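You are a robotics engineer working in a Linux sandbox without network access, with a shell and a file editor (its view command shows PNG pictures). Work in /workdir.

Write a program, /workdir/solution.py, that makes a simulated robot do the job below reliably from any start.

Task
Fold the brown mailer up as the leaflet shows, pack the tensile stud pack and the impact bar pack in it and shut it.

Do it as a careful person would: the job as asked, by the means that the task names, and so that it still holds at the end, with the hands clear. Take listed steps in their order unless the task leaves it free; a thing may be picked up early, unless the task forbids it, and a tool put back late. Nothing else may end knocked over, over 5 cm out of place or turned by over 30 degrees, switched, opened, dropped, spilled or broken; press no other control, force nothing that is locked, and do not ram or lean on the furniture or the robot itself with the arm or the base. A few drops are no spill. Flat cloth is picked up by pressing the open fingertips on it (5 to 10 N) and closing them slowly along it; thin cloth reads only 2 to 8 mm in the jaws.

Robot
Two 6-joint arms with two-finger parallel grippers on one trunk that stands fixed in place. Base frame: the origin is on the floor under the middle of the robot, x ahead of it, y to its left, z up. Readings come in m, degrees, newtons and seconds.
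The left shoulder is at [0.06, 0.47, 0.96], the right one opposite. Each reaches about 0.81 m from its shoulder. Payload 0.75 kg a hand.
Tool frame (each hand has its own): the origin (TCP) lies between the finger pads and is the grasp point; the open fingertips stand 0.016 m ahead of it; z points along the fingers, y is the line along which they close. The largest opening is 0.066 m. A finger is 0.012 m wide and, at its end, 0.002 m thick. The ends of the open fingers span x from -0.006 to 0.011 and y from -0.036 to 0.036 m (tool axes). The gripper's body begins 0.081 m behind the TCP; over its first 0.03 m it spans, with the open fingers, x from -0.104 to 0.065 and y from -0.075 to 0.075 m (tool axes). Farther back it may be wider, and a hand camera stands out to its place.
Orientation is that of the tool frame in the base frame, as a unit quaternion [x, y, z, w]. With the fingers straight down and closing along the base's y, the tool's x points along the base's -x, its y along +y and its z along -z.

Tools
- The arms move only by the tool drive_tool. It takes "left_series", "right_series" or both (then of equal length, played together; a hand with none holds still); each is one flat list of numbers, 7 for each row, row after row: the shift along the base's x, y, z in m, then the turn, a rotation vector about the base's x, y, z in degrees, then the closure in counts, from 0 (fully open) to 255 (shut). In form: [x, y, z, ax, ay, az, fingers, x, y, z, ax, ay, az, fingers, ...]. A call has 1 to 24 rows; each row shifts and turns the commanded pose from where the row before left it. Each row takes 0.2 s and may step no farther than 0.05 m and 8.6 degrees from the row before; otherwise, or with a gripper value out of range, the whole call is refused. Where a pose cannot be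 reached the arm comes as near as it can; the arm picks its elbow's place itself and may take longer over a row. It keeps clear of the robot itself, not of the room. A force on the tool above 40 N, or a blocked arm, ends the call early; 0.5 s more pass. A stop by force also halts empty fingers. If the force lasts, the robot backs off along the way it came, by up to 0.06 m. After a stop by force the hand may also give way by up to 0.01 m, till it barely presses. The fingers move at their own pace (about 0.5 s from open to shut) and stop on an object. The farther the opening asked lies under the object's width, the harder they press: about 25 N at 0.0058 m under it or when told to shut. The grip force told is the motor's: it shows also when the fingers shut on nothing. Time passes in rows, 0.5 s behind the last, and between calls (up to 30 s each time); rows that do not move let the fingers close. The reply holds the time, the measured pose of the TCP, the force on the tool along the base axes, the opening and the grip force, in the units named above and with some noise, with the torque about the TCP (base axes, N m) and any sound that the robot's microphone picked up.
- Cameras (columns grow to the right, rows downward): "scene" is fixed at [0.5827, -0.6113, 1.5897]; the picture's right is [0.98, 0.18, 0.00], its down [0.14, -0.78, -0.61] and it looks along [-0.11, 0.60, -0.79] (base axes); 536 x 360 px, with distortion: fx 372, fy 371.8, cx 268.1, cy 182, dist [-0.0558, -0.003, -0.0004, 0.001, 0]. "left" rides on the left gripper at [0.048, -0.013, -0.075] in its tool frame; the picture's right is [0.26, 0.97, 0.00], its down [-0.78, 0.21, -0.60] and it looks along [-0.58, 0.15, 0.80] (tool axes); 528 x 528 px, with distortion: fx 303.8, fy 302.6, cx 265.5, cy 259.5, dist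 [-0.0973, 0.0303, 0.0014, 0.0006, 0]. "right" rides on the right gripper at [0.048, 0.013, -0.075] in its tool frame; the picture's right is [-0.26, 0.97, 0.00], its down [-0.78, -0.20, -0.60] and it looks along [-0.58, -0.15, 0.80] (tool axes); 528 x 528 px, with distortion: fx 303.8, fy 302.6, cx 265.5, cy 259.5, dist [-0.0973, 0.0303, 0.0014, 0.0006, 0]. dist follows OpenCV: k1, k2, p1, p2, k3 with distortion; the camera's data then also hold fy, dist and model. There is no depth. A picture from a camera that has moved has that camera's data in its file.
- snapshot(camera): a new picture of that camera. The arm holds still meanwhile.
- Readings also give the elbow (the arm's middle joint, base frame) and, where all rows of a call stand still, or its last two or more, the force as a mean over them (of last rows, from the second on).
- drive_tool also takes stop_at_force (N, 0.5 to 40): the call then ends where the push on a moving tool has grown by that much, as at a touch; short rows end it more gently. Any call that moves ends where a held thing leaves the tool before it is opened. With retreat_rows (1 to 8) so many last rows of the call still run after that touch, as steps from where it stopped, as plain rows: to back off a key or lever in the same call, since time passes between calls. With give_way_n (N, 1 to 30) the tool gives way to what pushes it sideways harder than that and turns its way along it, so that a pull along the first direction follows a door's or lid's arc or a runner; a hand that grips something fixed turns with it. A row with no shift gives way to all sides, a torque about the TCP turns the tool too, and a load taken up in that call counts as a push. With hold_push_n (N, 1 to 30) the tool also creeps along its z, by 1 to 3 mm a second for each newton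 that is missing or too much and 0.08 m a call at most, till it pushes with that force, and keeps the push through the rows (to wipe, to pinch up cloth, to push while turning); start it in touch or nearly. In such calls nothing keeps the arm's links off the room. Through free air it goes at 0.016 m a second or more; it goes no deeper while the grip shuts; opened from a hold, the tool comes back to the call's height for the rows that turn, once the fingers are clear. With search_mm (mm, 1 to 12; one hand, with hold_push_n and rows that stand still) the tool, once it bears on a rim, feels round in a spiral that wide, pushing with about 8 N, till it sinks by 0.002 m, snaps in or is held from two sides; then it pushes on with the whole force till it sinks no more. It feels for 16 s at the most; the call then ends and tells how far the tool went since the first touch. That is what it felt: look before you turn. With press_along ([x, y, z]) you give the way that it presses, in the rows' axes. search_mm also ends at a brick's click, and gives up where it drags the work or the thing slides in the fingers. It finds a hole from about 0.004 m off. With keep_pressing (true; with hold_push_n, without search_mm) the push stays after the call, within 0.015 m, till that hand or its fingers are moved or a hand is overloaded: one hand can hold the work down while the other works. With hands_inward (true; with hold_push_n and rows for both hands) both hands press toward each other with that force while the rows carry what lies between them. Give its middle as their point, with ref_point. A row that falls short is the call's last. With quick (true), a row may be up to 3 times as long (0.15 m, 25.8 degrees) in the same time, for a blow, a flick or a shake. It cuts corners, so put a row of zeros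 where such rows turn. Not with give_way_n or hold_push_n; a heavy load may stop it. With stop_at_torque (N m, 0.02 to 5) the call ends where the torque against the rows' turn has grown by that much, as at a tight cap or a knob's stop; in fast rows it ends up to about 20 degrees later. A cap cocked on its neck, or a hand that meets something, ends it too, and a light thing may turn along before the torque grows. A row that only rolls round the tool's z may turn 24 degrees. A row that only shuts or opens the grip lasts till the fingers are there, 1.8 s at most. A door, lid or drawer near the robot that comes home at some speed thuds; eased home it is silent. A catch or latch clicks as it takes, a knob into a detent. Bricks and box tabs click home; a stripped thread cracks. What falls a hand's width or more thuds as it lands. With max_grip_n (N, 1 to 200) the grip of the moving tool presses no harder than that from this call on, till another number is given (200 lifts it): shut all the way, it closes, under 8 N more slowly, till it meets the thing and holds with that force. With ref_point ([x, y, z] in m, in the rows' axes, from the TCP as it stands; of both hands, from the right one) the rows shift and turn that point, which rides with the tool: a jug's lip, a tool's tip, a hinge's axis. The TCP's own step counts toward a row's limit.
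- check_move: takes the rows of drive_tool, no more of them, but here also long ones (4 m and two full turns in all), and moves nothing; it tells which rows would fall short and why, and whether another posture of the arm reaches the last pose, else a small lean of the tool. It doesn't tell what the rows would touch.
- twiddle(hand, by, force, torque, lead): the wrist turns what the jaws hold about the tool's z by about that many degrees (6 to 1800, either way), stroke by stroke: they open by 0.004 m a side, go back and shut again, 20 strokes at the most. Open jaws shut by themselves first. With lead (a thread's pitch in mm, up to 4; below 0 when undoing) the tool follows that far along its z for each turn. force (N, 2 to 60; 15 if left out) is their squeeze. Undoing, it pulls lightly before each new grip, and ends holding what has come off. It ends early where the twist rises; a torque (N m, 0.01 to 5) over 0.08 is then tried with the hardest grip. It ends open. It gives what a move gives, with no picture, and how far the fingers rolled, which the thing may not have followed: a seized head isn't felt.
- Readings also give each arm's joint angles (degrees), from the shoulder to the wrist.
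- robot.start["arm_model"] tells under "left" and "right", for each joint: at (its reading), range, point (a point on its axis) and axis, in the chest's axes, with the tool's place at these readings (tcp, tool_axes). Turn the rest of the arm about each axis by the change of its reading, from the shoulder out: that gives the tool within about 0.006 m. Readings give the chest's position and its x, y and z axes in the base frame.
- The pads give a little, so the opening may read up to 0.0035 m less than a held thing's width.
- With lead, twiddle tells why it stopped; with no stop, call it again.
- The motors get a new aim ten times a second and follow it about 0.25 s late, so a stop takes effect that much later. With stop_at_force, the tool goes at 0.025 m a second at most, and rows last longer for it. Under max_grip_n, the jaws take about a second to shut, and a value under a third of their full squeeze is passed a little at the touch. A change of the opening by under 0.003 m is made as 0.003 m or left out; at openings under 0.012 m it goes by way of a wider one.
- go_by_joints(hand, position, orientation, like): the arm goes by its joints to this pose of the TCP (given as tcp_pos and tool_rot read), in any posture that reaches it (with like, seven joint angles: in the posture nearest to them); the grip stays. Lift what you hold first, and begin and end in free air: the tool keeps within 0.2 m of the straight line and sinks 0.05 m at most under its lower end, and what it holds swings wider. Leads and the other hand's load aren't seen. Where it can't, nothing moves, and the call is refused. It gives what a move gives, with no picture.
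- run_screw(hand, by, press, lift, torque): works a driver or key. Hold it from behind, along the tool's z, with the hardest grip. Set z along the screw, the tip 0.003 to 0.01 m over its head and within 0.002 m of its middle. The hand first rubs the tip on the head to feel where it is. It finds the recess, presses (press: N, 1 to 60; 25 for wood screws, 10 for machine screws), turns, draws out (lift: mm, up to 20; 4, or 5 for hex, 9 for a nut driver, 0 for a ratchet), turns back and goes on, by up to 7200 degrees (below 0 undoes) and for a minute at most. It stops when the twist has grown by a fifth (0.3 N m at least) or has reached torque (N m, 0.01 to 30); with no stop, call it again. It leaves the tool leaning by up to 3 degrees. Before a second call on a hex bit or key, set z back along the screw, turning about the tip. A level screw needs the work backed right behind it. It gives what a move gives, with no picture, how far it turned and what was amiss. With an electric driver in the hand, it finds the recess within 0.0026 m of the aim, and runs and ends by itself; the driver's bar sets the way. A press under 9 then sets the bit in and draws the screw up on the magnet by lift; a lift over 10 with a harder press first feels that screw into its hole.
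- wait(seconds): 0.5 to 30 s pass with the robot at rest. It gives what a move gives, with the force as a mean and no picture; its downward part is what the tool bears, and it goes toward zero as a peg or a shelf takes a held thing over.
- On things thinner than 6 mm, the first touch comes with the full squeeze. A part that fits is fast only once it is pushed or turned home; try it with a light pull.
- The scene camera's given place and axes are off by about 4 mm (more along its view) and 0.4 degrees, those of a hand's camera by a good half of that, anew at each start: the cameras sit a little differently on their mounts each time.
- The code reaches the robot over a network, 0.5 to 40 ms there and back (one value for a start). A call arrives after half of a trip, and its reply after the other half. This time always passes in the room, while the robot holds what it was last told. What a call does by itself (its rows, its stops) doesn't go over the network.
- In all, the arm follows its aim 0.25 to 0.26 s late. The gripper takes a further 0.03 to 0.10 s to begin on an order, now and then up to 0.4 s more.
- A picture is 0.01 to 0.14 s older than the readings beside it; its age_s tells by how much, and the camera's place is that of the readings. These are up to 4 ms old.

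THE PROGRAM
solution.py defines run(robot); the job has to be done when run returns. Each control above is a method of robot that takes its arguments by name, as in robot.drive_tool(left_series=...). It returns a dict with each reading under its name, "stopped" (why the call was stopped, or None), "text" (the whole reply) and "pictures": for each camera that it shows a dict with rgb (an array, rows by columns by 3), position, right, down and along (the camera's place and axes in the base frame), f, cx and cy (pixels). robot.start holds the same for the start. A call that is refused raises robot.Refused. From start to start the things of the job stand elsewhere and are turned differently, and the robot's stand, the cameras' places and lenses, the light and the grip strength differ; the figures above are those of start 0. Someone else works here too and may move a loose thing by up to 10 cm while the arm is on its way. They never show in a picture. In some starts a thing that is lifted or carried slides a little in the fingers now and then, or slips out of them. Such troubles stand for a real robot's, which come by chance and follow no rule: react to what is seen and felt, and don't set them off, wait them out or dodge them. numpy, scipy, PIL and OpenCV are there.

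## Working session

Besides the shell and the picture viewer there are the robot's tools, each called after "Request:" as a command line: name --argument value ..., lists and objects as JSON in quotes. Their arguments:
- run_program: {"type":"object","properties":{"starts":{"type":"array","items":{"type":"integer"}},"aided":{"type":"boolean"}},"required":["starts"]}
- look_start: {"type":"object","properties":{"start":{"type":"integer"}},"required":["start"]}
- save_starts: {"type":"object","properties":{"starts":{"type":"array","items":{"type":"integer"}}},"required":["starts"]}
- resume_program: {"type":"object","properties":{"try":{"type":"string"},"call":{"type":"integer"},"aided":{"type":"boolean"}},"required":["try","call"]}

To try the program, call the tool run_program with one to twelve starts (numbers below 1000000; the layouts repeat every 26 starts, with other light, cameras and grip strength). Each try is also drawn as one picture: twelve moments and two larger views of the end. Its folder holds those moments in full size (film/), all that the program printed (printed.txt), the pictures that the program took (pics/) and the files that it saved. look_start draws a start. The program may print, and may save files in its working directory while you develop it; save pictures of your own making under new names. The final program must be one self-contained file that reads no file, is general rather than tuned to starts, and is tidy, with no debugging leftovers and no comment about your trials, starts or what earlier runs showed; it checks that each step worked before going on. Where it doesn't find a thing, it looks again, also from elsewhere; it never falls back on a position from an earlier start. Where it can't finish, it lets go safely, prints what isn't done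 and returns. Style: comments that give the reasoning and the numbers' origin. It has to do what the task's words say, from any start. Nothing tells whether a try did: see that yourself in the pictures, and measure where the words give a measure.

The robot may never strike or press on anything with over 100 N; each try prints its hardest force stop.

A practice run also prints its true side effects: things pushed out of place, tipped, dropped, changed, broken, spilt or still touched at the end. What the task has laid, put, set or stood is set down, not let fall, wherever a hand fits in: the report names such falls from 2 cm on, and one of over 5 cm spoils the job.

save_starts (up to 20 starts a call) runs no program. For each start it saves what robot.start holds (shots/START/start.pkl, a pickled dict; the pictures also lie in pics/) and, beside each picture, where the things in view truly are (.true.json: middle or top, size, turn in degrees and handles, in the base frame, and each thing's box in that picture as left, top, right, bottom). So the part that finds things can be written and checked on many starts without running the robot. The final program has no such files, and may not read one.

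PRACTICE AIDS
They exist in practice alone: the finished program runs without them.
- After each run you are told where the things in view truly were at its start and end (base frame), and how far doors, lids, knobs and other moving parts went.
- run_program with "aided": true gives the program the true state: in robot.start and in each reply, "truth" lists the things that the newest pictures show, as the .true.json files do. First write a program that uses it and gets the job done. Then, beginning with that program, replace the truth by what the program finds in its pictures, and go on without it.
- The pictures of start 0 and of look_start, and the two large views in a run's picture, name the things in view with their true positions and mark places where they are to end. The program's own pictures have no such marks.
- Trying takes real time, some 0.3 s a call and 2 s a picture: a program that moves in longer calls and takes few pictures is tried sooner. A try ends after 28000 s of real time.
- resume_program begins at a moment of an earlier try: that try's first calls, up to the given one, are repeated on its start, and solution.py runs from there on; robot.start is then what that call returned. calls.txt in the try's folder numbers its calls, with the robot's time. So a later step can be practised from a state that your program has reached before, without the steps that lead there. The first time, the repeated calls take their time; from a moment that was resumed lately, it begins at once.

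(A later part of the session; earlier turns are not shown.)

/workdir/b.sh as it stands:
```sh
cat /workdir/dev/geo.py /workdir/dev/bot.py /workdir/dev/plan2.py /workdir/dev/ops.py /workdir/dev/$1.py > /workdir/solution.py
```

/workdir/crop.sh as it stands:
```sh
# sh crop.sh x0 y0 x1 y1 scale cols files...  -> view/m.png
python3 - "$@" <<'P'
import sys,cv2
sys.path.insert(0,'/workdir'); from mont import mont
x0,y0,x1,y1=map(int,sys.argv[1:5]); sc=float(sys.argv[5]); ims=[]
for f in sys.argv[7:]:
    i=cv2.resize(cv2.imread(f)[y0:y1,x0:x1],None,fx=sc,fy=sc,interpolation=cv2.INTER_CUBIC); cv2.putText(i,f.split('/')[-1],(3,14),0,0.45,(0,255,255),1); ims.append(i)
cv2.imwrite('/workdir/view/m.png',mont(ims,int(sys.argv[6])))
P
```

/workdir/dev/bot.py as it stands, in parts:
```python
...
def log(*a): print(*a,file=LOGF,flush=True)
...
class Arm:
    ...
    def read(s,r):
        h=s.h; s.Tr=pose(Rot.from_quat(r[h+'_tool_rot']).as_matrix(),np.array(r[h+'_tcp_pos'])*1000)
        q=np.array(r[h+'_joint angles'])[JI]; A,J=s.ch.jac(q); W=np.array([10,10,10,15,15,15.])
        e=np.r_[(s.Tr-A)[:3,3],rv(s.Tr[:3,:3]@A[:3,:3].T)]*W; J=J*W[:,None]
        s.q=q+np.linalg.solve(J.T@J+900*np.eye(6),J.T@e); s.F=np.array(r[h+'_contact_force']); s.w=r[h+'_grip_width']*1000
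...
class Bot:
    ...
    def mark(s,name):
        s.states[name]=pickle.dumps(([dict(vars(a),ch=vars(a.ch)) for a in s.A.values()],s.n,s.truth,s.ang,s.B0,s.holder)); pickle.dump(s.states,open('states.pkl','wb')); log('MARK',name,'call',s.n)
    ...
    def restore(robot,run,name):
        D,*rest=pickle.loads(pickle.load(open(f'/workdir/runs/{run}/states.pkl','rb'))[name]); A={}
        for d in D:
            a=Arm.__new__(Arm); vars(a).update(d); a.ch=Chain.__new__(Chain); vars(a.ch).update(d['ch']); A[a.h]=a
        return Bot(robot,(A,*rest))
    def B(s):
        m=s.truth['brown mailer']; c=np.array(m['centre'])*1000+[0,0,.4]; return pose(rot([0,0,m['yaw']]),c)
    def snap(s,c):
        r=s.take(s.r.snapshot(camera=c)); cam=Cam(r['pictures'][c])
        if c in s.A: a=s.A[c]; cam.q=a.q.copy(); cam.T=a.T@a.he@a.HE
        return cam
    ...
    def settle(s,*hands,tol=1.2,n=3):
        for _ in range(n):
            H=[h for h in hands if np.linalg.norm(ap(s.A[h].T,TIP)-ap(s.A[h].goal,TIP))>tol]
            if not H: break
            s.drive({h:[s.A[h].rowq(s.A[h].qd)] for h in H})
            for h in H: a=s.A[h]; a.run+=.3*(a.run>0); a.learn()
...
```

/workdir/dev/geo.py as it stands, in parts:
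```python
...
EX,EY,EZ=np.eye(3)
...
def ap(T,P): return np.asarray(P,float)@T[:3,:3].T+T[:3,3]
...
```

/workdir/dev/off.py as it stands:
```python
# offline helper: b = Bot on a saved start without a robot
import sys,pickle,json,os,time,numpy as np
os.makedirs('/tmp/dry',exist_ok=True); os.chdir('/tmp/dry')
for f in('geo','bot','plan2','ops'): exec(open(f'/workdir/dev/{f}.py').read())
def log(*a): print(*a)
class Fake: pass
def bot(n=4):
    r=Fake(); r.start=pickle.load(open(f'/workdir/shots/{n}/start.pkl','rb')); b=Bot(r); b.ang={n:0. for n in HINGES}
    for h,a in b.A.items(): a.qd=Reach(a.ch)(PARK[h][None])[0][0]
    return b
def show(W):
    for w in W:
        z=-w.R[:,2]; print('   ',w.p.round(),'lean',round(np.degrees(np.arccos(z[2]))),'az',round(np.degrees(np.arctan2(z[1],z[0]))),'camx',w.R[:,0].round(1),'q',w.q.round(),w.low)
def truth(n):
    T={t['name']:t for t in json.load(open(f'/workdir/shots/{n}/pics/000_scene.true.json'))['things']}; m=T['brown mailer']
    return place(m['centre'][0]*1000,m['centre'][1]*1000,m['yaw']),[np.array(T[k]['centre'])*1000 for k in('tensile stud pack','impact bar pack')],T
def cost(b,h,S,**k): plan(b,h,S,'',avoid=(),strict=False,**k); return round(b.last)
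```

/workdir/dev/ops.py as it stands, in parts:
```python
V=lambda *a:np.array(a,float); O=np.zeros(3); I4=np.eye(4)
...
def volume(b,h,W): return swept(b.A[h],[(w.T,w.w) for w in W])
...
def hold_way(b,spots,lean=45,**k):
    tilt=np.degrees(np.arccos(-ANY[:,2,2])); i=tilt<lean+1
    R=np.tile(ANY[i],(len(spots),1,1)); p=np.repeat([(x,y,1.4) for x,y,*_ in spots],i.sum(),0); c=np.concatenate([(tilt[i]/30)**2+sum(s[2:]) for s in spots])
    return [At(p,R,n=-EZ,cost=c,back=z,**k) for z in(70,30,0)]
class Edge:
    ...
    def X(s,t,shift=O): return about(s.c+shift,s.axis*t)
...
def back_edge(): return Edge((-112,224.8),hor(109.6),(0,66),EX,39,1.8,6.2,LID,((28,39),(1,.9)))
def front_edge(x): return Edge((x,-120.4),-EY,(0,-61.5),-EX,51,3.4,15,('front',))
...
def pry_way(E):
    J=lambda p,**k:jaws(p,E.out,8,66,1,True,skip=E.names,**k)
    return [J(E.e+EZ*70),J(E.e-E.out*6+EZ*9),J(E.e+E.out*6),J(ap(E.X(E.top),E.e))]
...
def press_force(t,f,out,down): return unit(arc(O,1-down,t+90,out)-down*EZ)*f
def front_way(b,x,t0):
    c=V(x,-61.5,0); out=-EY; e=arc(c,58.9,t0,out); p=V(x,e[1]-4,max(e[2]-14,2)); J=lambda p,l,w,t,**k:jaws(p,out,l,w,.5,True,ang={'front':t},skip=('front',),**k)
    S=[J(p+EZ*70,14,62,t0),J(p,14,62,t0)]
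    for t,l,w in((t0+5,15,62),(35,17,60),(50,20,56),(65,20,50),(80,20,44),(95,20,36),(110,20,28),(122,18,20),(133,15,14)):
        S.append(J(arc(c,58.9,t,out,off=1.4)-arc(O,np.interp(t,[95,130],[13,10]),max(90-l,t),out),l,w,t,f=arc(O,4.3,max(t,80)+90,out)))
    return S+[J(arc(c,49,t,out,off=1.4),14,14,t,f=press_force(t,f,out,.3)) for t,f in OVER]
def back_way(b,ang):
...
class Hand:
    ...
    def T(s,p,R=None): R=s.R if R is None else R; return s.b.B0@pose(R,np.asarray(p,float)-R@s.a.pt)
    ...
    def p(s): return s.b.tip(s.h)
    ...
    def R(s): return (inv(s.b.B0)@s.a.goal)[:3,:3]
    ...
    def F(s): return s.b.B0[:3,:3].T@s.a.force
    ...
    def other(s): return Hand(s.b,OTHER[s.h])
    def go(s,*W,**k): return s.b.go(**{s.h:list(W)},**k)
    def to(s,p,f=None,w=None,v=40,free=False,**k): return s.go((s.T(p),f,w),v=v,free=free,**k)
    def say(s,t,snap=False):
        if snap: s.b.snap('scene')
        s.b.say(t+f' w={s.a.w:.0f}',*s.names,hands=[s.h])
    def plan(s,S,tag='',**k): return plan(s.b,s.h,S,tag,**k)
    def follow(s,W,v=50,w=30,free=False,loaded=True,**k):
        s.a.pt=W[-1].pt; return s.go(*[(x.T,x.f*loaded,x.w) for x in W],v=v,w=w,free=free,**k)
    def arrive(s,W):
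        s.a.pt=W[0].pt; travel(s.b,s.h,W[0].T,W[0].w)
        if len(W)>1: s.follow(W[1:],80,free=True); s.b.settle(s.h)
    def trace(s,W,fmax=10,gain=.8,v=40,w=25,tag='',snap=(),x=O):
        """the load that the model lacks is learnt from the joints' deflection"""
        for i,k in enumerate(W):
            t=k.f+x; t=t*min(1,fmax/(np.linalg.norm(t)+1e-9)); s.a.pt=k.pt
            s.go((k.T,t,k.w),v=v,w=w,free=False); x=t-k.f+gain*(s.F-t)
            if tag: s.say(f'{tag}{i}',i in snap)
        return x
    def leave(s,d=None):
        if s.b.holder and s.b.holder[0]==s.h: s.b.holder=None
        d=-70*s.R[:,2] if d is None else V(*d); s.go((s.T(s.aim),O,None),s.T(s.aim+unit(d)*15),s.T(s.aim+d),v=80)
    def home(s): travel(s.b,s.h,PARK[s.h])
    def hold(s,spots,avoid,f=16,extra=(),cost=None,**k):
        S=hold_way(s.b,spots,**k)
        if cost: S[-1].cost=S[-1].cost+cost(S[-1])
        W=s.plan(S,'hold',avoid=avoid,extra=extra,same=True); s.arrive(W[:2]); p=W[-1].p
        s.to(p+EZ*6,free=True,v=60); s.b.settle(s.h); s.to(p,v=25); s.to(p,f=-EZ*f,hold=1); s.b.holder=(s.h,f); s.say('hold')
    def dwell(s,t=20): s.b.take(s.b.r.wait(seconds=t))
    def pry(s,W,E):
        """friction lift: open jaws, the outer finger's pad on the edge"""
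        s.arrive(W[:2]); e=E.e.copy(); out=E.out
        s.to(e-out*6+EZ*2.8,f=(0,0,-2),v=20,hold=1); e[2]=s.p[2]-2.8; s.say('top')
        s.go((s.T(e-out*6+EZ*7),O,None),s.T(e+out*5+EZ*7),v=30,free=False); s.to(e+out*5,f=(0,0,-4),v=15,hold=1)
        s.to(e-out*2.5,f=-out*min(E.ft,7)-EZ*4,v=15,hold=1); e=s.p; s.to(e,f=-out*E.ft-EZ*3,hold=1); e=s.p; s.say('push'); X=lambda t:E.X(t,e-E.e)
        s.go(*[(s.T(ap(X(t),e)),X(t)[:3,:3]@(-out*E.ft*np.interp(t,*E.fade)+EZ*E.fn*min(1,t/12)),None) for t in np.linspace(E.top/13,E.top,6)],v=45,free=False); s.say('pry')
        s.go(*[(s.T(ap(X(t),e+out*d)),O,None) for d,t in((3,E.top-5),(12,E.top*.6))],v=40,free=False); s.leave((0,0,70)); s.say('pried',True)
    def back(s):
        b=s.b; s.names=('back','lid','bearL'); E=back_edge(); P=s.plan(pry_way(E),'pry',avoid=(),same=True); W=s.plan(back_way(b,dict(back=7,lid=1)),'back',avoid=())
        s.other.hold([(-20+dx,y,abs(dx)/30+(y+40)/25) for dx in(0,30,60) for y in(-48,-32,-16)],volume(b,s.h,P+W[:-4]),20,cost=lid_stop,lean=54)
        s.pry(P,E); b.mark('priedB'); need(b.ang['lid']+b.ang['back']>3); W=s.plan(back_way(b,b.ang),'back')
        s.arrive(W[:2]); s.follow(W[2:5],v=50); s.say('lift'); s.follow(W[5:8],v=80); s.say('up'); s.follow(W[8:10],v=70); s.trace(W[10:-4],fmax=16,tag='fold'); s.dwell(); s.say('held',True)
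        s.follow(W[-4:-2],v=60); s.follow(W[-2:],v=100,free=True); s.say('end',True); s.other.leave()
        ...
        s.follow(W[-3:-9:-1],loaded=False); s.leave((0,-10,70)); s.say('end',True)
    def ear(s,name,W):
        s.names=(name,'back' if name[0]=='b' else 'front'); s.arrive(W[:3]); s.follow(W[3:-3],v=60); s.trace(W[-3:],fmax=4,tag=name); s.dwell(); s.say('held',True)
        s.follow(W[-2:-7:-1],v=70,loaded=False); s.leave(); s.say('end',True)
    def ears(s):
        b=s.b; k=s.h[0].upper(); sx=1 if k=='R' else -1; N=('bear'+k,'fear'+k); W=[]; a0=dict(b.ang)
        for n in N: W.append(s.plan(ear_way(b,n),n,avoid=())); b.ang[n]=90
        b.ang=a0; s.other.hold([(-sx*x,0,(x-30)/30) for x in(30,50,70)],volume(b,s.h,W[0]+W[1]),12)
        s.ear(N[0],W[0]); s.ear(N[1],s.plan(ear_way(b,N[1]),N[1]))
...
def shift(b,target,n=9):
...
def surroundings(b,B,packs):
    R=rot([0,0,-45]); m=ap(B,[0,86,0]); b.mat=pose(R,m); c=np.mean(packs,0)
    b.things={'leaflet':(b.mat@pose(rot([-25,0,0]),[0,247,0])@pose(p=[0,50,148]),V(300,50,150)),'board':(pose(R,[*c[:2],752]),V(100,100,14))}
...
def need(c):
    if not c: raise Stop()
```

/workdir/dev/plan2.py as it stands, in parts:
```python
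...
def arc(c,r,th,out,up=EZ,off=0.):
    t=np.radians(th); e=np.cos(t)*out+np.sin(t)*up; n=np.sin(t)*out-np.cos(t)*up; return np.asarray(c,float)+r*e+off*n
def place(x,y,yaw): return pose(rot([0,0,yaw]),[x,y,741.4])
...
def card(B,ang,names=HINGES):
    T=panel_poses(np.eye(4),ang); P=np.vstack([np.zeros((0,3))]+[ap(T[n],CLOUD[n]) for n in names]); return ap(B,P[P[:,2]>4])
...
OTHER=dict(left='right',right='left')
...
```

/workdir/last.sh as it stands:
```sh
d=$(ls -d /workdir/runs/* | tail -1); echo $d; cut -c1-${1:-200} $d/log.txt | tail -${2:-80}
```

Request:
resume_program --try "054_start4" --call 62 --aided true

```text
start 4: the program ran to its end; ended at 224 s after 14 calls; force stops 0; side effects: none; picture: runs/055_start4/film.png
truly, at the start (base frame, m): brown mailer middle [0.371, 0.027, 0.741], turned -53.0 degrees; tensile stud pack middle [0.647, -0.148, 0.756], turned -17.0 degrees; brown mailer inside top [0.375, 0.029, 0.743], turned -53.0 degrees; impact bar pack middle [0.62, -0.24, 0.756], turned -17.0 degrees; brown mailer left outer wall middle [0.294, 0.129, 0.741], turned to 0.0 degrees (shut 90.0, open 0.0); brown mailer left wall top middle [0.274, 0.155, 0.741], turned to 0.0 degrees (shut 90.0, open 0.0); brown mailer left front ear middle [0.226, 0.07, 0.741], turned to -0.0 degrees (shut 90.0, open 0.0); brown mailer left inner wall middle [0.255, 0.181, 0.741], turned to 0.0 degrees (shut 90.0, open 0.0); brown mailer left back ear middle [0.369, 0.179, 0.741], turned to 0.0 degrees (shut 90.0, open 0.0); brown mailer front wall middle [0.299, -0.028, 0.741], turned to 0.0 degrees (shut 90.0, open 0.0); brown mailer back wall middle [0.444, 0.082, 0.741], turned to -0.0 degrees (shut 90.0, open 0.0); brown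 mailer left lid wing middle [0.451, 0.223, 0.741], turned to 0.0 degrees (shut 90.0, open 0.0); brown mailer lid middle [0.515, 0.136, 0.741], turned to -0.0 degrees (shut 90.0, open 0.0); brown mailer right outer wall middle [0.449, -0.075, 0.741], turned to 0.0 degrees (shut 90.0, open 0.0); brown mailer right front ear middle [0.374, -0.125, 0.741], turned to -0.0 degrees (shut 90.0, open 0.0); brown mailer right back ear middle [0.517, -0.016, 0.741], turned to 0.0 degrees (shut 90.0, open 0.0)
truly, at the end (base frame, m): brown mailer middle [0.37, 0.027, 0.741], turned -52.0 degrees; tensile stud pack middle [0.647, -0.148, 0.756], turned -17.0 degrees; brown mailer inside top [0.374, 0.029, 0.743], turned -52.0 degrees; impact bar pack middle [0.62, -0.24, 0.756], turned -17.0 degrees; brown mailer left lid wing middle [0.379, 0.171, 0.857], turned to 1.4 degrees (shut 90.0, open 0.0); brown mailer tuck flap middle [0.47, 0.104, 0.935], turned to 0.3 degrees (shut 90.0, open 0.0); brown mailer left back ear middle [0.349, 0.165, 0.769], turned to -0.9 degrees (shut 90.0, open 0.0); brown mailer lid middle [0.446, 0.085, 0.855], turned to -9.1 degrees (shut 90.0, open 0.0); brown mailer left inner wall middle [0.252, 0.18, 0.742], turned to -0.0 degrees (shut 90.0, open 0.0); brown mailer left wall top middle [0.272, 0.154, 0.742], turned to -0.0 degrees (shut 90.0, open 0.0); brown mailer left outer wall middle [0.292, 0.128, 0.742], turned to 0.0 degrees (shut 90.0, open 0.0); brown mailer right front ear middle [0.374, -0.125, 0.742], turned to 0.0 degrees (shut 90.0, open 0.0); brown mailer back wall middle [0.424, 0.068, 0.771], turned to 78.1 degrees (shut 90.0, open 0.0); brown mailer right inner wall middle [0.489, -0.126, 0.742], turned to -0.0 degrees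 (shut 90.0, open 0.0); brown mailer right wall top middle [0.469, -0.1, 0.742], turned to -0.0 degrees (shut 90.0, open 0.0); brown mailer left front ear middle [0.225, 0.069, 0.742], turned to 0.0 degrees (shut 90.0, open 0.0)
truly, parts that move: brown mailer left outer wall turns from 90 (shut) to 0 (open) degrees: 0 at the start, 0 to 0 on the way, 0 at the end; brown mailer left wall top turns from 90 (shut) to 0 (open) degrees: 0 at the start, 0 to 0 on the way, -0 at the end; brown mailer left front ear turns from 90 (shut) to 0 (open) degrees: -0 at the start, -0 to -0 on the way, 0 at the end; brown mailer left inner wall turns from 90 (shut) to 0 (open) degrees: 0 at the start, 0 to 0 on the way, -0 at the end; brown mailer left back ear turns from 90 (shut) to 0 (open) degrees: 0 at the start, -6.5 to 0 on the way, -0.9 at the end; brown mailer front wall turns from 90 (shut) to 0 (open) degrees: 0 at the start, 0 to 0.2 on the way, 0.2 at the end; brown mailer back wall turns from 90 (shut) to 0 (open) degrees: -0 at the start, -0 to 137.8 on the way, 78.1 at the end; brown mailer left lid wing turns from 90 (shut) to 0 (open) degrees: 0 at the start, 0 to 6.7 on the way, 1.4 at the end
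```

```bash
cd /workdir; sh last.sh 200 90
```

```text
/workdir/runs/055_start4
0.5 [78.1, -9.1, 0.3] ['wingL', 'tuck', 'bearL']
5 [78.1, -9.1, 0.3] ['wingL', 'tuck', 'bearL']
10 [78.1, -9.1, 0.3] ['wingL', 'tuck', 'bearL']
20 [78.1, -9.1, 0.3] ['wingL', 'tuck', 'bearL']
30 [78.1, -9.1, 0.3] ['wingL', 'tuck', 'bearL']
30 [78.1, -9.1, 0.3] ['wingL', 'tuck', 'bearL']
```

```bash
cd /workdir
cat > /tmp/t.py <<'P'
exec(open('/workdir/dev/off.py').read())
b=bot(); b.things={}
for P in((365,50,-84),(365,50,-78),(339,127,-84),(311,170,-84)):
  for x in(38,65):
    b.B0=place(*P); b.ang={n:0 for n in HINGES}; b.ang.update(back=87,lid=-18,bearL=-10,bearR=-10)
    Pw=plan(b,'right',pry_way(front_edge(x)),'',avoid=(),strict=False,same=True); c0=round(b.last); W=plan(b,'right',front_way(b,x,18),'',avoid=(),strict=False); c=(round(b.last),b.low)
    for dx in(0,-25,-45,-70,-100):
        H=plan(b,'left',hold_way(b,[(x+dx,y) for y in(8,16,24,32)],lean=63),'',avoid=volume(b,'right',Pw+W),extra=[card(b.B0,{**b.ang,'front':t},('front','fearL')) for t in(125,146)],same=True,strict=False)
        print(P,x,c0,c,dx,round(b.last),b.low,end=''); show(H[-1:])
P
python3 /tmp/t.py
```

```text
(365, 50, -84) 38 9 (41, {'wrist': 0, 'plate': 0}) 0 410 {'hands': -30, 'body': 0}    [38. 16.  2.] lean 9 az -120 camx [ 1.  -0.   0.1] q [ 56.  50.  70.  -6.  52. 155.] {'hands': -28, 'body': 0}
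(365, 50, -84) 38 9 (41, {'wrist': 0, 'plate': 0}) -25 382 {'hands': 9, 'body': -15}    [13. 16.  4.] lean 27 az 160 camx [0.9 0.  0.4] q [ 44.  45.  87.  37.  41. 113.] {'hands': 9, 'body': -14}
(365, 50, -84) 38 9 (41, {'wrist': 0, 'plate': 0}) -45 245 {'hands': -4, 'body': -4}    [-7. 24.  3.] lean 18 az -150 camx [ 1.  -0.   0.3] q [ 51.  39.  94.   2.  29. 145.] {'hands': -4, 'body': -4}
(365, 50, -84) 38 9 (41, {'wrist': 0, 'plate': 0}) -70 133 {'hands': 10, 'body': -5}    [-32.  24.   3.] lean 18 az -150 camx [ 1.  -0.   0.3] q [ 49.  37. 100.   4.  26. 142.] {'hands': 18, 'body': -5}
(365, 50, -84) 38 9 (41, {'wrist': 0, 'plate': 0}) -100 24 {'hands': 13, 'finger': 4, 'body': 1}    [-62.  32.   3.] lean 18 az -120 camx [-0.3  0.9  0.2] q [ 51.  35. 103. -18.  27. -93.] {'hands': 14, 'finger': 4, 'body': 1}
(365, 50, -84) 65 6 (29, {'limit': 5, 'wrist': 9, 'plate': 0}) 0 387 {'hands': 4, 'body': -13}    [65. 16.  4.] lean 36 az 165 camx [0.8 0.  0.6] q [ 46.  49.  81.  50.  38. 104.] {'hands': 4, 'body': -12}
(365, 50, -84) 65 6 (29, {'limit': 5, 'wrist': 9, 'plate': 0}) -25 269 {'hands': 3, 'body': -13}    [40. 16.  3.] lean 27 az 180 camx [ 0.9 -0.   0.5] q [ 49.  44.  88.  32.  30. 119.] {'hands': 3, 'body': -13}
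(365, 50, -84) 65 6 (29, {'limit': 5, 'wrist': 9, 'plate': 0}) -45 250 {'hands': 3, 'body': -9}    [20. 32.  3.] lean 18 az -150 camx [ 1.  -0.   0.3] q [ 52.  43.  86.   1.  33. 147.] {'hands': 3, 'body': -9}
(365, 50, -84) 65 6 (29, {'limit': 5, 'wrist': 9, 'plate': 0}) -70 131 {'hands': 17, 'finger': 4, 'body': -4}    [-5. 24.  3.] lean 18 az -150 camx [0.9 0.2 0.3] q [ 51.  40.  93.   2.  29. 160.] {'hands': 17, 'finger': 4, 'body': -4}
(365, 50, -84) 65 6 (29, {'limit': 5, 'wrist': 9, 'plate': 0}) -100 20 {'hands': 13, 'body': 1}    [-35.  32.   3.] lean 18 az -120 camx [ 1.  -0.   0.2] q [ 52.  38.  97. -17.  30. 162.] {'body': 1}
(365, 50, -78) 38 3 (12, {'plate': 4}) 0 427 {'hands': -36, 'finger': 2, 'body': 3}    [38. 24.  2.] lean 18 az -120 camx [ 0.9 -0.5  0. ] q [ 57.  47.  77. -17.  42. 140.] {'hands': -24, 'finger': 2, 'body': 3}
(365, 50, -78) 38 3 (12, {'plate': 4}) -25 392 {'hands': -26, 'body': 1}    [13. 24.  3.] lean 18 az -150 camx [0.7 0.7 0.3] q [  53.   42.   89.   -3.   31. -158.] {'hands': -20, 'body': 1}
(365, 50, -78) 38 3 (12, {'plate': 4}) -45 264 {'hands': -15, 'finger': 4, 'body': 1}    [-7. 16.  3.] lean 18 az -150 camx [ 0.9 -0.3  0.2] q [ 52.  39.  95.  -3.  28. 141.] {'hands': -15, 'finger': 4, 'body': 1}
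(365, 50, -78) 38 3 (12, {'plate': 4}) -70 139 {'hands': 8, 'body': -6}    [-32.  32.   3.] lean 18 az -150 camx [-0.   1.   0.2] q [  50.   37.   99.   -1.   26. -117.] {'hands': 8, 'body': -6}
(365, 50, -78) 38 3 (12, {'plate': 4}) -100 28 {'hands': 6, 'finger': 4, 'body': 1}    [-62.  32.   3.] lean 18 az -120 camx [-0.3  0.9  0.2] q [ 53.  35. 103. -22.  29. -83.] {'hands': 12, 'finger': 4, 'body': 1}
(365, 50, -78) 65 1 (6, {'plate': 10}) 0 413 {'hands': -33, 'body': 0}    [65. 32.  3.] lean 27 az -140 camx [ 0.9 -0.3  0.3] q [ 56.  47.  82. -18.  27. 158.] {'hands': -27, 'body': 0}
(365, 50, -78) 65 1 (6, {'plate': 10}) -25 370 {'hands': -3, 'finger': 2, 'body': -7}    [40.  8.  3.] lean 27 az 180 camx [ 0.9 -0.   0.5] q [ 50.  43.  90.  30.  26. 128.] {'hands': -3, 'finger': 2, 'body': -7}
(365, 50, -78) 65 1 (6, {'plate': 10}) -45 355 {'hands': -4, 'body': -7}    [20. 24.  3.] lean 18 az -150 camx [ 1.  -0.   0.3] q [ 53.  43.  87.  -3.  32. 157.] {'hands': -3, 'body': -7}
(365, 50, -78) 65 1 (6, {'plate': 10}) -70 135 {'hands': 5, 'body': -4}    [-5. 24.  3.] lean 18 az -150 camx [ 1.  -0.   0.3] q [ 52.  39.  94.  -2.  29. 155.] {'hands': 11, 'body': -4}
(365, 50, -78) 65 1 (6, {'plate': 10}) -100 27 {'hands': 6, 'finger': 4, 'body': 3}    [-35.  32.   3.] lean 18 az -120 camx [-0.3  0.9  0.2] q [ 54.  38.  96. -20.  32. -83.] {'hands': 12, 'finger': 4, 'body': 3}
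(339, 127, -84) 38 242 (374, {'plate': -16}) 0 429 {'hands': -35, 'body': 1}    [38. 32.  3.] lean 18 az -120 camx [-1.   0.  -0.2] q [ 54.  37.  99. -18.  30. -15.] {'hands': -32, 'body': 1}
(339, 127, -84) 38 242 (374, {'plate': -16}) -25 503 {'hands': -1, 'finger': 2, 'body': -16}    [13. 16.  3.] lean 18 az 120 camx [1.  0.  0.2] q [ 42.  41.  90.  22.  55. 124.] {'hands': -1, 'finger': 2, 'body': -12}
(339, 127, -84) 38 242 (374, {'plate': -16}) -45 369 {'hands': -4, 'finger': 3, 'body': -8}    [-7.  8.  3.] lean 18 az 180 camx [ 0.9 -0.3  0.3] q [ 43.  31. 112.  28.  26. 101.] {'hands': -4, 'finger': 3, 'body': -8}
(339, 127, -84) 38 242 (374, {'plate': -16}) -70 272 {'hands': -16, 'body': -11}    [-32.  32.   2.] lean 9 az -120 camx [ 1.  -0.3  0. ] q [ 46.  31. 108.  -6.  32. 132.] {'hands': 3, 'body': -11}
(339, 127, -84) 38 242 (374, {'plate': -16}) -100 143 {'hands': 11, 'finger': 3, 'body': -8}    [-62.   8.   2.] lean 9 az 180 camx [ 1.  -0.   0.2] q [ 41.  28. 117.  12.  30. 127.] {'finger': 3, 'body': -8}
(339, 127, -84) 65 155 (370, {'plate': -16}) 0 432 {'hands': -35, 'body': 1}    [65. 32.  3.] lean 18 az -120 camx [-1.   0.  -0.2] q [ 56.  40.  92. -17.  34. -15.] {'hands': -34, 'body': 1}
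(339, 127, -84) 65 155 (370, {'plate': -16}) -25 431 {'hands': -35, 'body': 1}    [40. 16.  2.] lean 9 az -60 camx [ 1.   0.  -0.1] q [ 56.  42.  86. -11.  52. 159.] {'hands': -34, 'body': 1}
(339, 127, -84) 65 155 (370, {'plate': -16}) -45 395 {'hands': 0, 'finger': 2, 'body': -15}    [20. 16.  3.] lean 18 az 120 camx [1.  0.  0.2] q [ 42.  42.  89.  22.  55. 125.] {'hands': 11, 'finger': 2, 'body': -11}
(339, 127, -84) 65 155 (370, {'plate': -16}) -70 259 {'hands': 6, 'body': -9}    [-5. 16.  3.] lean 18 az 180 camx [ 0.9 -0.3  0.3] q [ 43.  31. 111.  27.  27. 101.] {'hands': 14, 'body': -9}
(339, 127, -84) 65 155 (370, {'plate': -16}) -100 144 {'hands': 9, 'finger': 3, 'body': -7}    [-35.   8.   2.] lean 9 az 180 camx [ 1.  -0.   0.2] q [ 44.  30. 112.  11.  32. 131.] {'finger': 3, 'body': -7}
(311, 170, -84) 38 407 (688, {'plate': -32}) 0 428 {'hands': -36, 'body': 1}    [38. 32.  2.] lean 18 az -90 camx [ 1.  -0.2 -0.1] q [ 57.  33. 108. -29.  35. 161.] {'hands': -34, 'body': 1}
(311, 170, -84) 38 407 (688, {'plate': -32}) -25 385 {'hands': 4, 'body': -14}    [13.  8.  3.] lean 18 az 120 camx [1.  0.  0.2] q [ 41.  34. 105.  24.  48. 119.] {'hands': 7, 'body': -9}
(311, 170, -84) 38 407 (688, {'plate': -32}) -45 377 {'hands': 9, 'body': -14}    [-7.  8.  2.] lean 18 az 90 camx [ 1. -0. -0.] q [ 41.  36. 101.  16.  56. 127.] {'hands': 11, 'body': -8}
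(311, 170, -84) 38 407 (688, {'plate': -32}) -70 146 {'hands': 4, 'finger': 4, 'body': -7}    [-32.   8.   2.] lean 9 az 180 camx [ 1.  -0.   0.2] q [ 42.  24. 123.  14.  27. 126.] {'hands': 17, 'finger': 4, 'body': -7}
(311, 170, -84) 38 407 (688, {'plate': -32}) -100 132 {'body': -7}    [-62.  16.   2.] lean 9 az 180 camx [0. 1. 0.] q [  39.   23.  127.   15.   25. -148.] {'body': -7}
(311, 170, -84) 65 399 (667, {'plate': -30}) 0 535 {'hands': -32, 'body': -11}    [65. 24.  3.] lean 18 az -120 camx [ 0.  -1.  -0.3] q [ 56.  32. 108. -22.  26.  81.] {'hands': -30, 'body': -11}
(311, 170, -84) 65 399 (667, {'plate': -30}) -25 404 {'hands': 2, 'finger': 2, 'body': -16}    [40. 24.  3.] lean 18 az 150 camx [1.  0.  0.3] q [ 42.  34. 106.  29.  38. 115.] {'hands': 9, 'finger': 2, 'body': -16}
(311, 170, -84) 65 399 (667, {'plate': -30}) -45 387 {'hands': 8, 'finger': 2, 'body': -15}    [20. 16.  3.] lean 18 az 120 camx [1.  0.  0.2] q [ 40.  35. 103.  23.  49. 120.] {'hands': 18, 'finger': 2, 'body': -11}
(311, 170, -84) 65 399 (667, {'plate': -30}) -70 261 {'hands': 4, 'body': -10}    [-5. 16.  2.] lean 9 az 180 camx [ 1.  -0.3  0.2] q [ 44.  27. 117.  12.  29. 115.] {'hands': 8, 'body': -10}
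(311, 170, -84) 65 399 (667, {'plate': -30}) -100 139 {'hands': 14, 'finger': 3, 'body': -7}    [-35.   8.   2.] lean 9 az 180 camx [ 1.  -0.   0.2] q [ 42.  24. 123.  14.  26. 126.] {'finger': 3, 'body': -7}
```

```bash
cd /workdir; cat > /tmp/t.py <<'P'
exec(open('/workdir/dev/off.py').read())
b=bot(); b.things={}
def front_cost(P,h='right'):
    b.B0=place(*P); b.ang={n:0 for n in HINGES}; b.ang.update(back=87,lid=-18,bearL=-10,bearR=-10); sx=1 if h=='right' else -1; o=OTHER[h]
    x=sx*60; W=plan(b,h,front_way(b,x,18),'',avoid=(),strict=False); c1=round(b.last)
    if c1>200: return f'{c1}'
    plan(b,o,hold_way(b,[(sx*xx,y) for xx in(-35,-60) for y in(12,28)],lean=45),'',avoid=volume(b,h,W),extra=[card(b.B0,{**b.ang,'front':t},('front','fearL','fearR')) for t in(125,146)],same=True,strict=False); c2=round(b.last)
    Pw=plan(b,h,pry_way(front_edge(x)),'',avoid=(),strict=False,same=True); c3=round(b.last)
    plan(b,o,hold_way(b,[(x-sx*xx,y) for xx in(20,40) for y in(0,20,35)],lean=45),'',avoid=volume(b,h,Pw),same=True,strict=False); c4=round(b.last)
    return f'{c3},{c4}|{c1},{c2}'
for yaw in(-90,-70,-50,-30):
  for x in(310,340,370):
    print(yaw,x,*['%-18s'%front_cost((x,y,yaw)) for y in(40,100,160)],'L:',front_cost((x,130,yaw),'left'),flush=True)
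P
time python3 /tmp/t.py
```

```text
-90 310 807                807                818                L: 807
-90 340 376                376                380                L: 376
-90 370 10,274|126,132     10,274|127,145     11,259|133,24      L: 10,40|126,24
-70 310 127,9|193,14       127,15|194,14      127,15|187,14      L: 861
-70 340 5,34|18,14         4,138|15,17        4,138|13,11        L: 404
-70 370 0,274|0,17         0,372|0,23         1,250|4,17         L: 8,418|23,22
-50 310 0,147|2,25         0,369|1,25         0,358|3,20         L: 656
-50 340 0,370|0,135        0,381|0,12         0,270|12,9         L: 12,430|27,32
-50 370 0,370|0,12         0,381|0,12         2,153|157,11       L: 2,420|4,142
-30 310 0,372|0,136        0,372|0,133        590                L: 15,428|38,465
-30 340 0,370|0,25         0,372|0,143        800                L: 2,428|4,347
-30 370 0,274|0,142        0,372|12,20        1220               L: 0,409|0,316
real	0m34.357s
user	0m58.281s
sys	0m7.898s
```

```bash
cd /workdir; cat > /tmp/t.py <<'P'
exec(open('/workdir/dev/off.py').read())
b=bot(); b.things={}
def front_cost(P,h='right',v=0):
    b.B0=place(*P); b.ang={n:0 for n in HINGES}; b.ang.update(back=87,lid=-18,bearL=-10,bearR=-10); sx=1 if h=='right' else -1; o=OTHER[h]; x=sx*50; best=None
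    for lean in(18,30,42):
        S=pry_way(front_edge(x)); S[0].cost=S[0].cost+((np.degrees(np.arcsin(-sx*S[0].R[:,0,2]))-lean)/4)**2
        Pw=plan(b,h,S,'',avoid=(),strict=False,same=True); c3=round(b.last)
        H=plan(b,o,hold_way(b,[(x-sx*xx,y) for xx in(25,40) for y in(0,20,35)],lean=45),'',avoid=volume(b,h,Pw),same=True,strict=False); c4=round(b.last)
        if not best or c3+c4<best[0]: best=(c3+c4,f'{lean}:{c3},{c4}',Pw,H)
    if v: show(best[2][2:3]); show(best[3][-1:])
    return best[1]
for yaw,x in((-85,380),(-70,340),(-70,370),(-60,325),(-50,310),(-50,340)):
    print(yaw,x,*['%-18s'%front_cost((x,y,yaw)) for y in(40,100,160)],flush=True)
front_cost((350,80,-65),v=1)
P
time python3 /tmp/t.py
```

```text
-85 380 42:12,9            18:2,26            30:4,27           
-70 340 42:9,8             42:9,25            42:9,25           
-70 370 42:8,8             42:8,29            42:8,29           
-60 325 30:4,24            30:4,35            30:4,134          
-50 310 42:8,26            42:8,26            42:8,124          
-50 340 42:8,11            42:8,26            42:8,31           
    [  50. -126.   -1.] lean 37 az -11 camx [ 0.8  0.1 -0.6] q [  54.   40.  100.   64.   31. -118.] {}
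    [10.  0.  2.] lean 9 az 180 camx [0. 1. 0.] q [  53.   39.   92.    3.   40. -104.] {'hands': -8, 'body': 4}
real	0m25.416s
user	0m44.650s
sys	0m4.713s
```

```bash
cd /workdir
python3 - <<'P'
s=open('dev/ops.py').read()
a=s.index("    def back(s):"); z=s.index("    def ear(s")
s=s[:a]+'''    def overfold(s,c,out,goal,f):
        """press the wall on till the fingertip shows the angle, and let the crease set"""
        for k in range(7):
            d=s.p-c; t=np.degrees(np.arctan2(d[2],d@out))-.7; s.say(f'over {t:.1f} f {f:.0f}')
            if t>goal-2.5 or f>=21: break
            f=min(21,f+np.clip((goal-t)*.5,1.5,4)); t=min(t+5,goal); s.to(arc(c,47,t+.7,out),f=press_force(t,f,out,.35),v=15,hold=2)
        s.dwell(25); d=s.p-c; s.say(f'held {np.degrees(np.arctan2(d[2],d@out))-.7:.1f}',True)
    def back(s):
        b=s.b; s.names=('back','lid','bearL'); E=back_edge(); P=s.plan(pry_way(E),'pry',avoid=(),same=True); W=s.plan(back_way(b,dict(back=7,lid=1)),'back',avoid=())
        s.other.hold([(-20+dx,y,abs(dx)/30+(y+40)/25) for dx in(0,30,60) for y in(-48,-32,-16)],volume(b,s.h,P+W[:-4]),20,cost=lid_stop,lean=54)
        s.pry(P,E); b.mark('priedB'); need(b.ang['lid']+b.ang['back']>3); W=s.plan(back_way(b,b.ang),'back')
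        s.arrive(W[:2]); s.follow(W[2:5],v=50); s.say('lift'); s.follow(W[5:8],v=80); s.say('up'); s.follow(W[8:10],v=70); s.follow(W[10:-4],v=30); s.overfold(V(W[-5].p[0],61.5,0),EY,150,13)
        s.follow(W[-4:-2],v=60); s.follow(W[-2:],v=100,free=True); s.other.leave(); s.home(); s.say('end',True)
    def front(s):
        b=s.b; s.names=('front','fearR'); o=s.other; options=[]
        for x,lean in((50,36),(70,36),(35,27),(60,18),(25,45)):
            S=pry_way(front_edge(x)); S[0].cost=S[0].cost+((np.degrees(np.arcsin(-S[0].R[:,0,2]))-lean)/4)**2; P=s.plan(S,avoid=(),same=True,strict=False); c=b.last
            H=o.plan(hold_way(b,[(x-dx,y,dx/40) for dx in(25,42) for y in(0,20,35)]),avoid=volume(b,s.h,P),same=True,strict=False); options.append((c+b.last,x,P,H))
            if c+b.last<25: break
        c,x,P,H=min(options,key=lambda t:t[0]); log('front pry',[round(t[0]) for t in options]); need(c<100)
        o.press(H,21); s.pry(P,front_edge(x)); o.leave(); b.mark('pried'); need(b.ang['front']>8); x=60
        W=s.plan(front_way(b,x,b.ang['front']),'front',avoid=())
        o.hold([(xx,y,abs(xx+35)/25) for xx in(-20,-40,-60) for y in(12,28)],volume(b,s.h,W),21,extra=[card(b.B0,{**b.ang,'front':t},('front','fearL')) for t in(125,150)])
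        s.arrive(W[:2]); s.follow(W[2:8]); s.trace(W[8:-2],fmax=12,tag='sweep'); s.follow(W[-2:],v=25); s.overfold(V(x,-61.5,0),-EY,147,9)
        s.follow(W[-3:-9:-1],loaded=False); s.leave((0,-10,70)); s.say('end',True); o.leave()
'''+s[z:]
a=s.index("        W=s.plan(S,'hold'"); z=s.index("    def dwell")
s=s[:a]+'''        s.press(s.plan(S,'hold',avoid=avoid,extra=extra,same=True),f)
    def press(s,W,f):
        s.arrive(W[:2]); p=W[-1].p; s.to(p+EZ*6,free=True,v=60); s.b.settle(s.h); s.to(p,v=25); s.to(p,f=-EZ*f,hold=1); s.b.holder=(s.h,f); s.say('hold')
'''+s[z:]
open('dev/ops.py','w').write(s)
P
cat > dev/e30.py <<'P'
def main(robot):
    b=Bot.restore(robot,'018_start4','cal'); b.B0=b.B(); L,R=Hand(b,'left'),Hand(b,'right')
    surroundings(b,b.B0,[np.array(b.truth[k]['centre'])*1000 for k in('tensile stud pack','impact bar pack')])
    L.back(); b.mark('back'); need(b.ang['back']>70); b.B0=b.B()
    shift(b,place(355,40,-68)); b.mark('moved'); R.front(); b.mark('front'); R.home(); L.home(); b.snap('scene'); b.B0=b.B(); log(b.ang)
    shift(b,place(365,50,-90)); b.mark('moved2')
    R.ears(); b.mark('earsR'); L.leave(); R.home(); b.snap('scene'); b.B0=b.B(); L.ears(); b.mark('ears'); log(b.ang)
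P
sh b.sh e30
```

```text
(no output)
```

Request:
resume_program --try "018_start4" --call 23 --aided true

```text
start 4: the program ran to its end; ended at 179 s after 69 calls; force stops 0; side effects: none; picture: runs/056_start4/film.png
truly, at the start (base frame, m): brown mailer middle [0.371, 0.027, 0.741], turned -53.0 degrees; tensile stud pack middle [0.647, -0.148, 0.756], turned -17.0 degrees; brown mailer inside top [0.375, 0.029, 0.743], turned -53.0 degrees; impact bar pack middle [0.62, -0.24, 0.756], turned -17.0 degrees; brown mailer left outer wall middle [0.294, 0.129, 0.741], turned to 0.0 degrees (shut 90.0, open 0.0); brown mailer left wall top middle [0.274, 0.155, 0.741], turned to 0.0 degrees (shut 90.0, open 0.0); brown mailer left front ear middle [0.226, 0.07, 0.741], turned to -0.0 degrees (shut 90.0, open 0.0); brown mailer left inner wall middle [0.255, 0.181, 0.741], turned to 0.0 degrees (shut 90.0, open 0.0); brown mailer left back ear middle [0.369, 0.179, 0.741], turned to 0.0 degrees (shut 90.0, open 0.0); brown mailer front wall middle [0.299, -0.028, 0.741], turned to 0.0 degrees (shut 90.0, open 0.0); brown mailer back wall middle [0.444, 0.082, 0.741], turned to -0.0 degrees (shut 90.0, open 0.0); brown mailer left lid wing middle [0.451, 0.223, 0.741], turned to 0.0 degrees (shut 90.0, open 0.0); brown mailer lid middle [0.515, 0.136, 0.741], turned to -0.0 degrees (shut 90.0, open 0.0); brown mailer right outer wall middle [0.449, -0.075, 0.741], turned to 0.0 degrees (shut 90.0, open 0.0); brown mailer right front ear middle [0.374, -0.125, 0.741], turned to -0.0 degrees (shut 90.0, open 0.0); brown mailer right back ear middle [0.517, -0.016, 0.741], turned to 0.0 degrees (shut 90.0, open 0.0)
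truly, at the end (base frame, m): brown mailer middle [0.36, 0.042, 0.741], turned -64.0 degrees; tensile stud pack middle [0.647, -0.148, 0.756], turned -17.0 degrees; brown mailer inside top [0.364, 0.044, 0.743], turned -64.0 degrees; impact bar pack middle [0.62, -0.24, 0.756], turned -17.0 degrees; brown mailer back wall middle [0.418, 0.07, 0.771], turned to 84.7 degrees (shut 90.0, open 0.0); brown mailer front wall middle [0.279, 0.003, 0.742], turned to 0.4 degrees (shut 90.0, open 0.0); brown mailer lid middle [0.446, 0.084, 0.853], turned to -23.5 degrees (shut 90.0, open 0.0); brown mailer left outer wall middle [0.304, 0.157, 0.742], turned to 0.2 degrees (shut 90.0, open 0.0); brown mailer right front ear middle [0.333, -0.107, 0.742], turned to 0.0 degrees (shut 90.0, open 0.0); brown mailer left lid wing middle [0.399, 0.182, 0.854], turned to 1.3 degrees (shut 90.0, open 0.0); brown mailer left back ear middle [0.379, 0.183, 0.768], turned to -31.3 degrees (shut 90.0, open 0.0); brown mailer left front ear middle [0.226, 0.113, 0.742], turned to 0.0 degrees (shut 90.0, open 0.0); brown mailer left wall top middle [0.29, 0.187, 0.742], turned to 0.1 degrees (shut 90.0, open 0.0); brown mailer right outer wall middle [0.416, -0.073, 0.742], turned to 0.1 degrees (shut 90.0, open 0.0); brown mailer right lid wing middle [0.495, -0.013, 0.854], turned to -0.0 degrees (shut 90.0, open 0.0); brown mailer right back ear middle [0.482, -0.03, 0.768], turned to -31.3 degrees (shut 90.0, open 0.0)
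truly, parts that move: brown mailer left outer wall turns from 90 (shut) to 0 (open) degrees: 0 at the start, 0 to 0.2 on the way, 0.2 at the end; brown mailer left wall top turns from 90 (shut) to 0 (open) degrees: 0 at the start, 0 to 0.1 on the way, 0.1 at the end; brown mailer left front ear turns from 90 (shut) to 0 (open) degrees: -0 at the start, -0 to -0 on the way, 0 at the end; brown mailer left inner wall turns from 90 (shut) to 0 (open) degrees: 0 at the start, 0 to 0 on the way, -0 at the end; brown mailer left back ear turns from 90 (shut) to 0 (open) degrees: 0 at the start, -57.9 to 0 on the way, -31.3 at the end; brown mailer front wall turns from 90 (shut) to 0 (open) degrees: 0 at the start, 0 to 0.4 on the way, 0.4 at the end; brown mailer back wall turns from 90 (shut) to 0 (open) degrees: -0 at the start, -0 to 154.6 on the way, 84.7 at the end; brown mailer left lid wing turns from 90 (shut) to 0 (open) degrees: 0 at the start, 0 to 6.5 on the way, 1.3 at the end
```

```bash
cd /workdir; sh last.sh 170 120 | grep -v "top w\|push w\| lift \| up w"
```

```text
/workdir/runs/056_start4
plan pry left 0 {}
plan back left 19 {'things': 8, 'body': 11}
plan hold right 1 {}
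32 hold w=0 r tip [-20.  -47.2   4. ] err [-0.   0.8  1.1] P [ -0.6   1.2 -21.7] box [1. 1. 1.] -53.0 0
41 pry w=66 l tip [-112.9  188.9  101.1] err [ 0.4 -0.3  0.9] P [ 1.5 -5.5 -2.4] box [ 0.  0. -0.] -53.0 0 back=27.6 lid=14.4 bearL=0.0
44 pried w=66 l tip [-117.5  222.4  138.2] err [-0.2  0.4  0.4] P [-0.3 -0.2 -0. ] box [ 0.  0. -0.] -53.0 0 back=5.5 lid=-1.8 bearL=0.0
MARK priedB call 44
plan back left 24 {'things': 5, 'body': 10}
51 over 135.4 f 13 w=0 l tip [-33.5  23.4  36.6] err [1.5 0.7 6.6] P [  1.3  -4.  -13.6] box [ 0.  0. -0.] -53.0 0 back=136.1 lid=-22.9 bearL=-2.4
52 over 139.0 f 17 w=0 l tip [-33.5  21.2  34.1] err [ 1.5 -3.7  4.6] P [  0.4  -6.3 -15. ] box [ 0.  0. -0.] -53.0 0 back=139.8 lid=-28.7 bearL=-9.8
53 over 143.0 f 21 w=0 l tip [-33.2  19.   31.3] err [ 1.8 -4.2  4.1] P [ -0.1  -6.9 -17.6] box [ 0.  0. -0.] -53.0 0 back=144.0 lid=-35.4 bearL=-19.7
55 held 152.8 w=0 l tip [-33.7  14.1  23.6] err [ 1.3 -9.  -3.5] P [ -4.3  -5.1 -11. ] box [-1.  1. -0.] -53.0 0 back=154.6 lid=-50.5 bearL=-57.9
60 end w=0 l tip [-243.6  124.3  262.5] err [ 0.4 -2.3 -0.1] P [-0.1  0.8  0.1] box [ 0.  0. -0.] -52.0 0 back=88.7 lid=-22.2 bearL=-31.3
MARK back call 60
plan shift left 3 {}
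plan shift right 2 {}
travel left {'hands': -27}
resync left 15.4 2.5
resync left 15.5 1.9
73 shift l tip [-142.9   29.2    2.1] err [ 0.3 -1.5  0.4] P [  1.4   4.3 -11.5] r tip [102.  -40.5   2.4] err [-0.9 -0.6 -0. ] P [-1.8 -0.2 -7.8] box [-18.  -5.  -0.] -6
shifted [2.23 0.18] 1.0000000000000189
MARK moved call 75
front pry [16]
80 hold w=0 l tip [10.4  0.4  3.3] err [2.4 0.4 0.5] P [ -2.1  -0.5 -18.7] box [ 0.  0. -1.] -67.0 0
88 pry w=66 r tip [ 66.4 -79.1  44.1] err [15.9 18.4 -1.4] P [-1.2 -1.  -1.3] box [-3.  6. -1.] -64.0 0 front=0.4 fearR=0.0
91 pried w=66 r tip [  50.7 -120.6  105.4] err [ 0.1  0.8 -0.4] P [-0.4  0.3 -0.2] box [-3.  6. -1.] -64.0 0 front=0.4 fearR=0.0
MARK pried call 92
STOPPED
```

```bash
cd /workdir; sh last.sh 200 120 | grep "^8[0-9]"; sh crop.sh 130 40 400 260 1.6 3 $(ls runs/056_start4/film/*.png | tail -3)
```

```text
80 hold w=0 l tip [10.4  0.4  3.3] err [2.4 0.4 0.5] P [ -2.1  -0.5 -18.7] box [ 0.  0. -1.] -67.0 0
83 top w=66 r tip [  50.2 -114.6    2. ] err [ 0.2 -0.2  0.6] P [-1.1  0.7 -4.3] box [ 0.  0. -1.] -67.0 0 front=-0.0 fearR=0.0
87 push w=66 r tip [  50.5 -119.3   -0.2] err [0.5 3.2 0.2] P [ 3.7 10.3  2.6] box [-2.  2. -1.] -66.0 0 front=0.0 fearR=0.0
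88 pry w=66 r tip [ 66.4 -79.1  44.1] err [15.9 18.4 -1.4] P [-1.2 -1.  -1.3] box [-3.  6. -1.] -64.0 0 front=0.4 fearR=0.0
```

View /workdir/view/m.png

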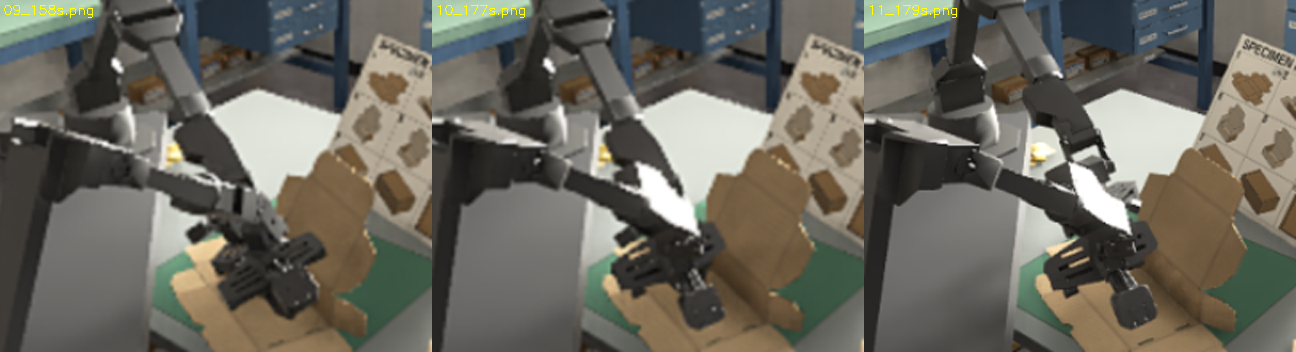

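```bash
cd /workdir; cat > dev/e35.py <<'P'
def main(robot):
    b=Bot.restore(robot,'056_start4','back'); b.B0=b.B(); L,s=Hand(b,'left'),Hand(b,'right'); b.things={}; s.home()
    shift(b,place(380,85,-68)); s.home(); s.names=('front',); x=60; E=front_edge(x); out=E.out
    W=s.plan(pry_way(E),'pry',avoid=(),same=True); log(W[2].R.round(2),W[2].pt)
    L.hold([(xx,y,abs(xx+35)/25) for xx in(-20,-40,-60) for y in(12,28)],volume(b,s.h,W),18); s.arrive(W[:2]); b.snap('scene'); b.mark('held')
    e0=E.e.copy(); s.to(e0-out*6+EZ*2.8,f=(0,0,-2),v=20,hold=1); zt=s.p[2]; e0[2]=zt-2.8; s.go((s.T(e0-out*6+EZ*7),O,None),v=30,free=False)
    for ft,fz in((6,4),(6,4),(6,4),(6,9),(6,9),(8,9)):
        s.to(e0+out*5+EZ*7,f=O); s.to(e0+out*5,f=(0,0,-fz),v=15,hold=1); zd=s.p[2]
        s.to(e0-out*2,f=-out*(ft+.4*fz)-EZ*fz,v=15,hold=1); e=s.p; F=s.F; X=lambda t:E.X(t,e-E.e); o=[]
        for T in((3,6),(9,12),(16,20),(25,30)):
            s.go(*[(s.T(ap(X(t),e)),X(t)[:3,:3]@(-out*ft+EZ*E.fn*min(1,t/14)),None) for t in T],v=30,free=False); o.append(f"{b.ang['front']}/{s.F[1]:.1f}")
            if b.ang['front']<2: break
        s.to(s.p+out*4-EZ*5,f=O); s.to(s.p+out*14); log(ft,fz,'top',zt.round(1),'down',zd.round(1),'push',(e-E.e).round(1),F.round(1),o,'rest',b.ang['front'],b.truth['brown mailer']['yaw'])
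        if b.ang['front']>3: break
P
sh b.sh e35
```

```text
(no output)
```

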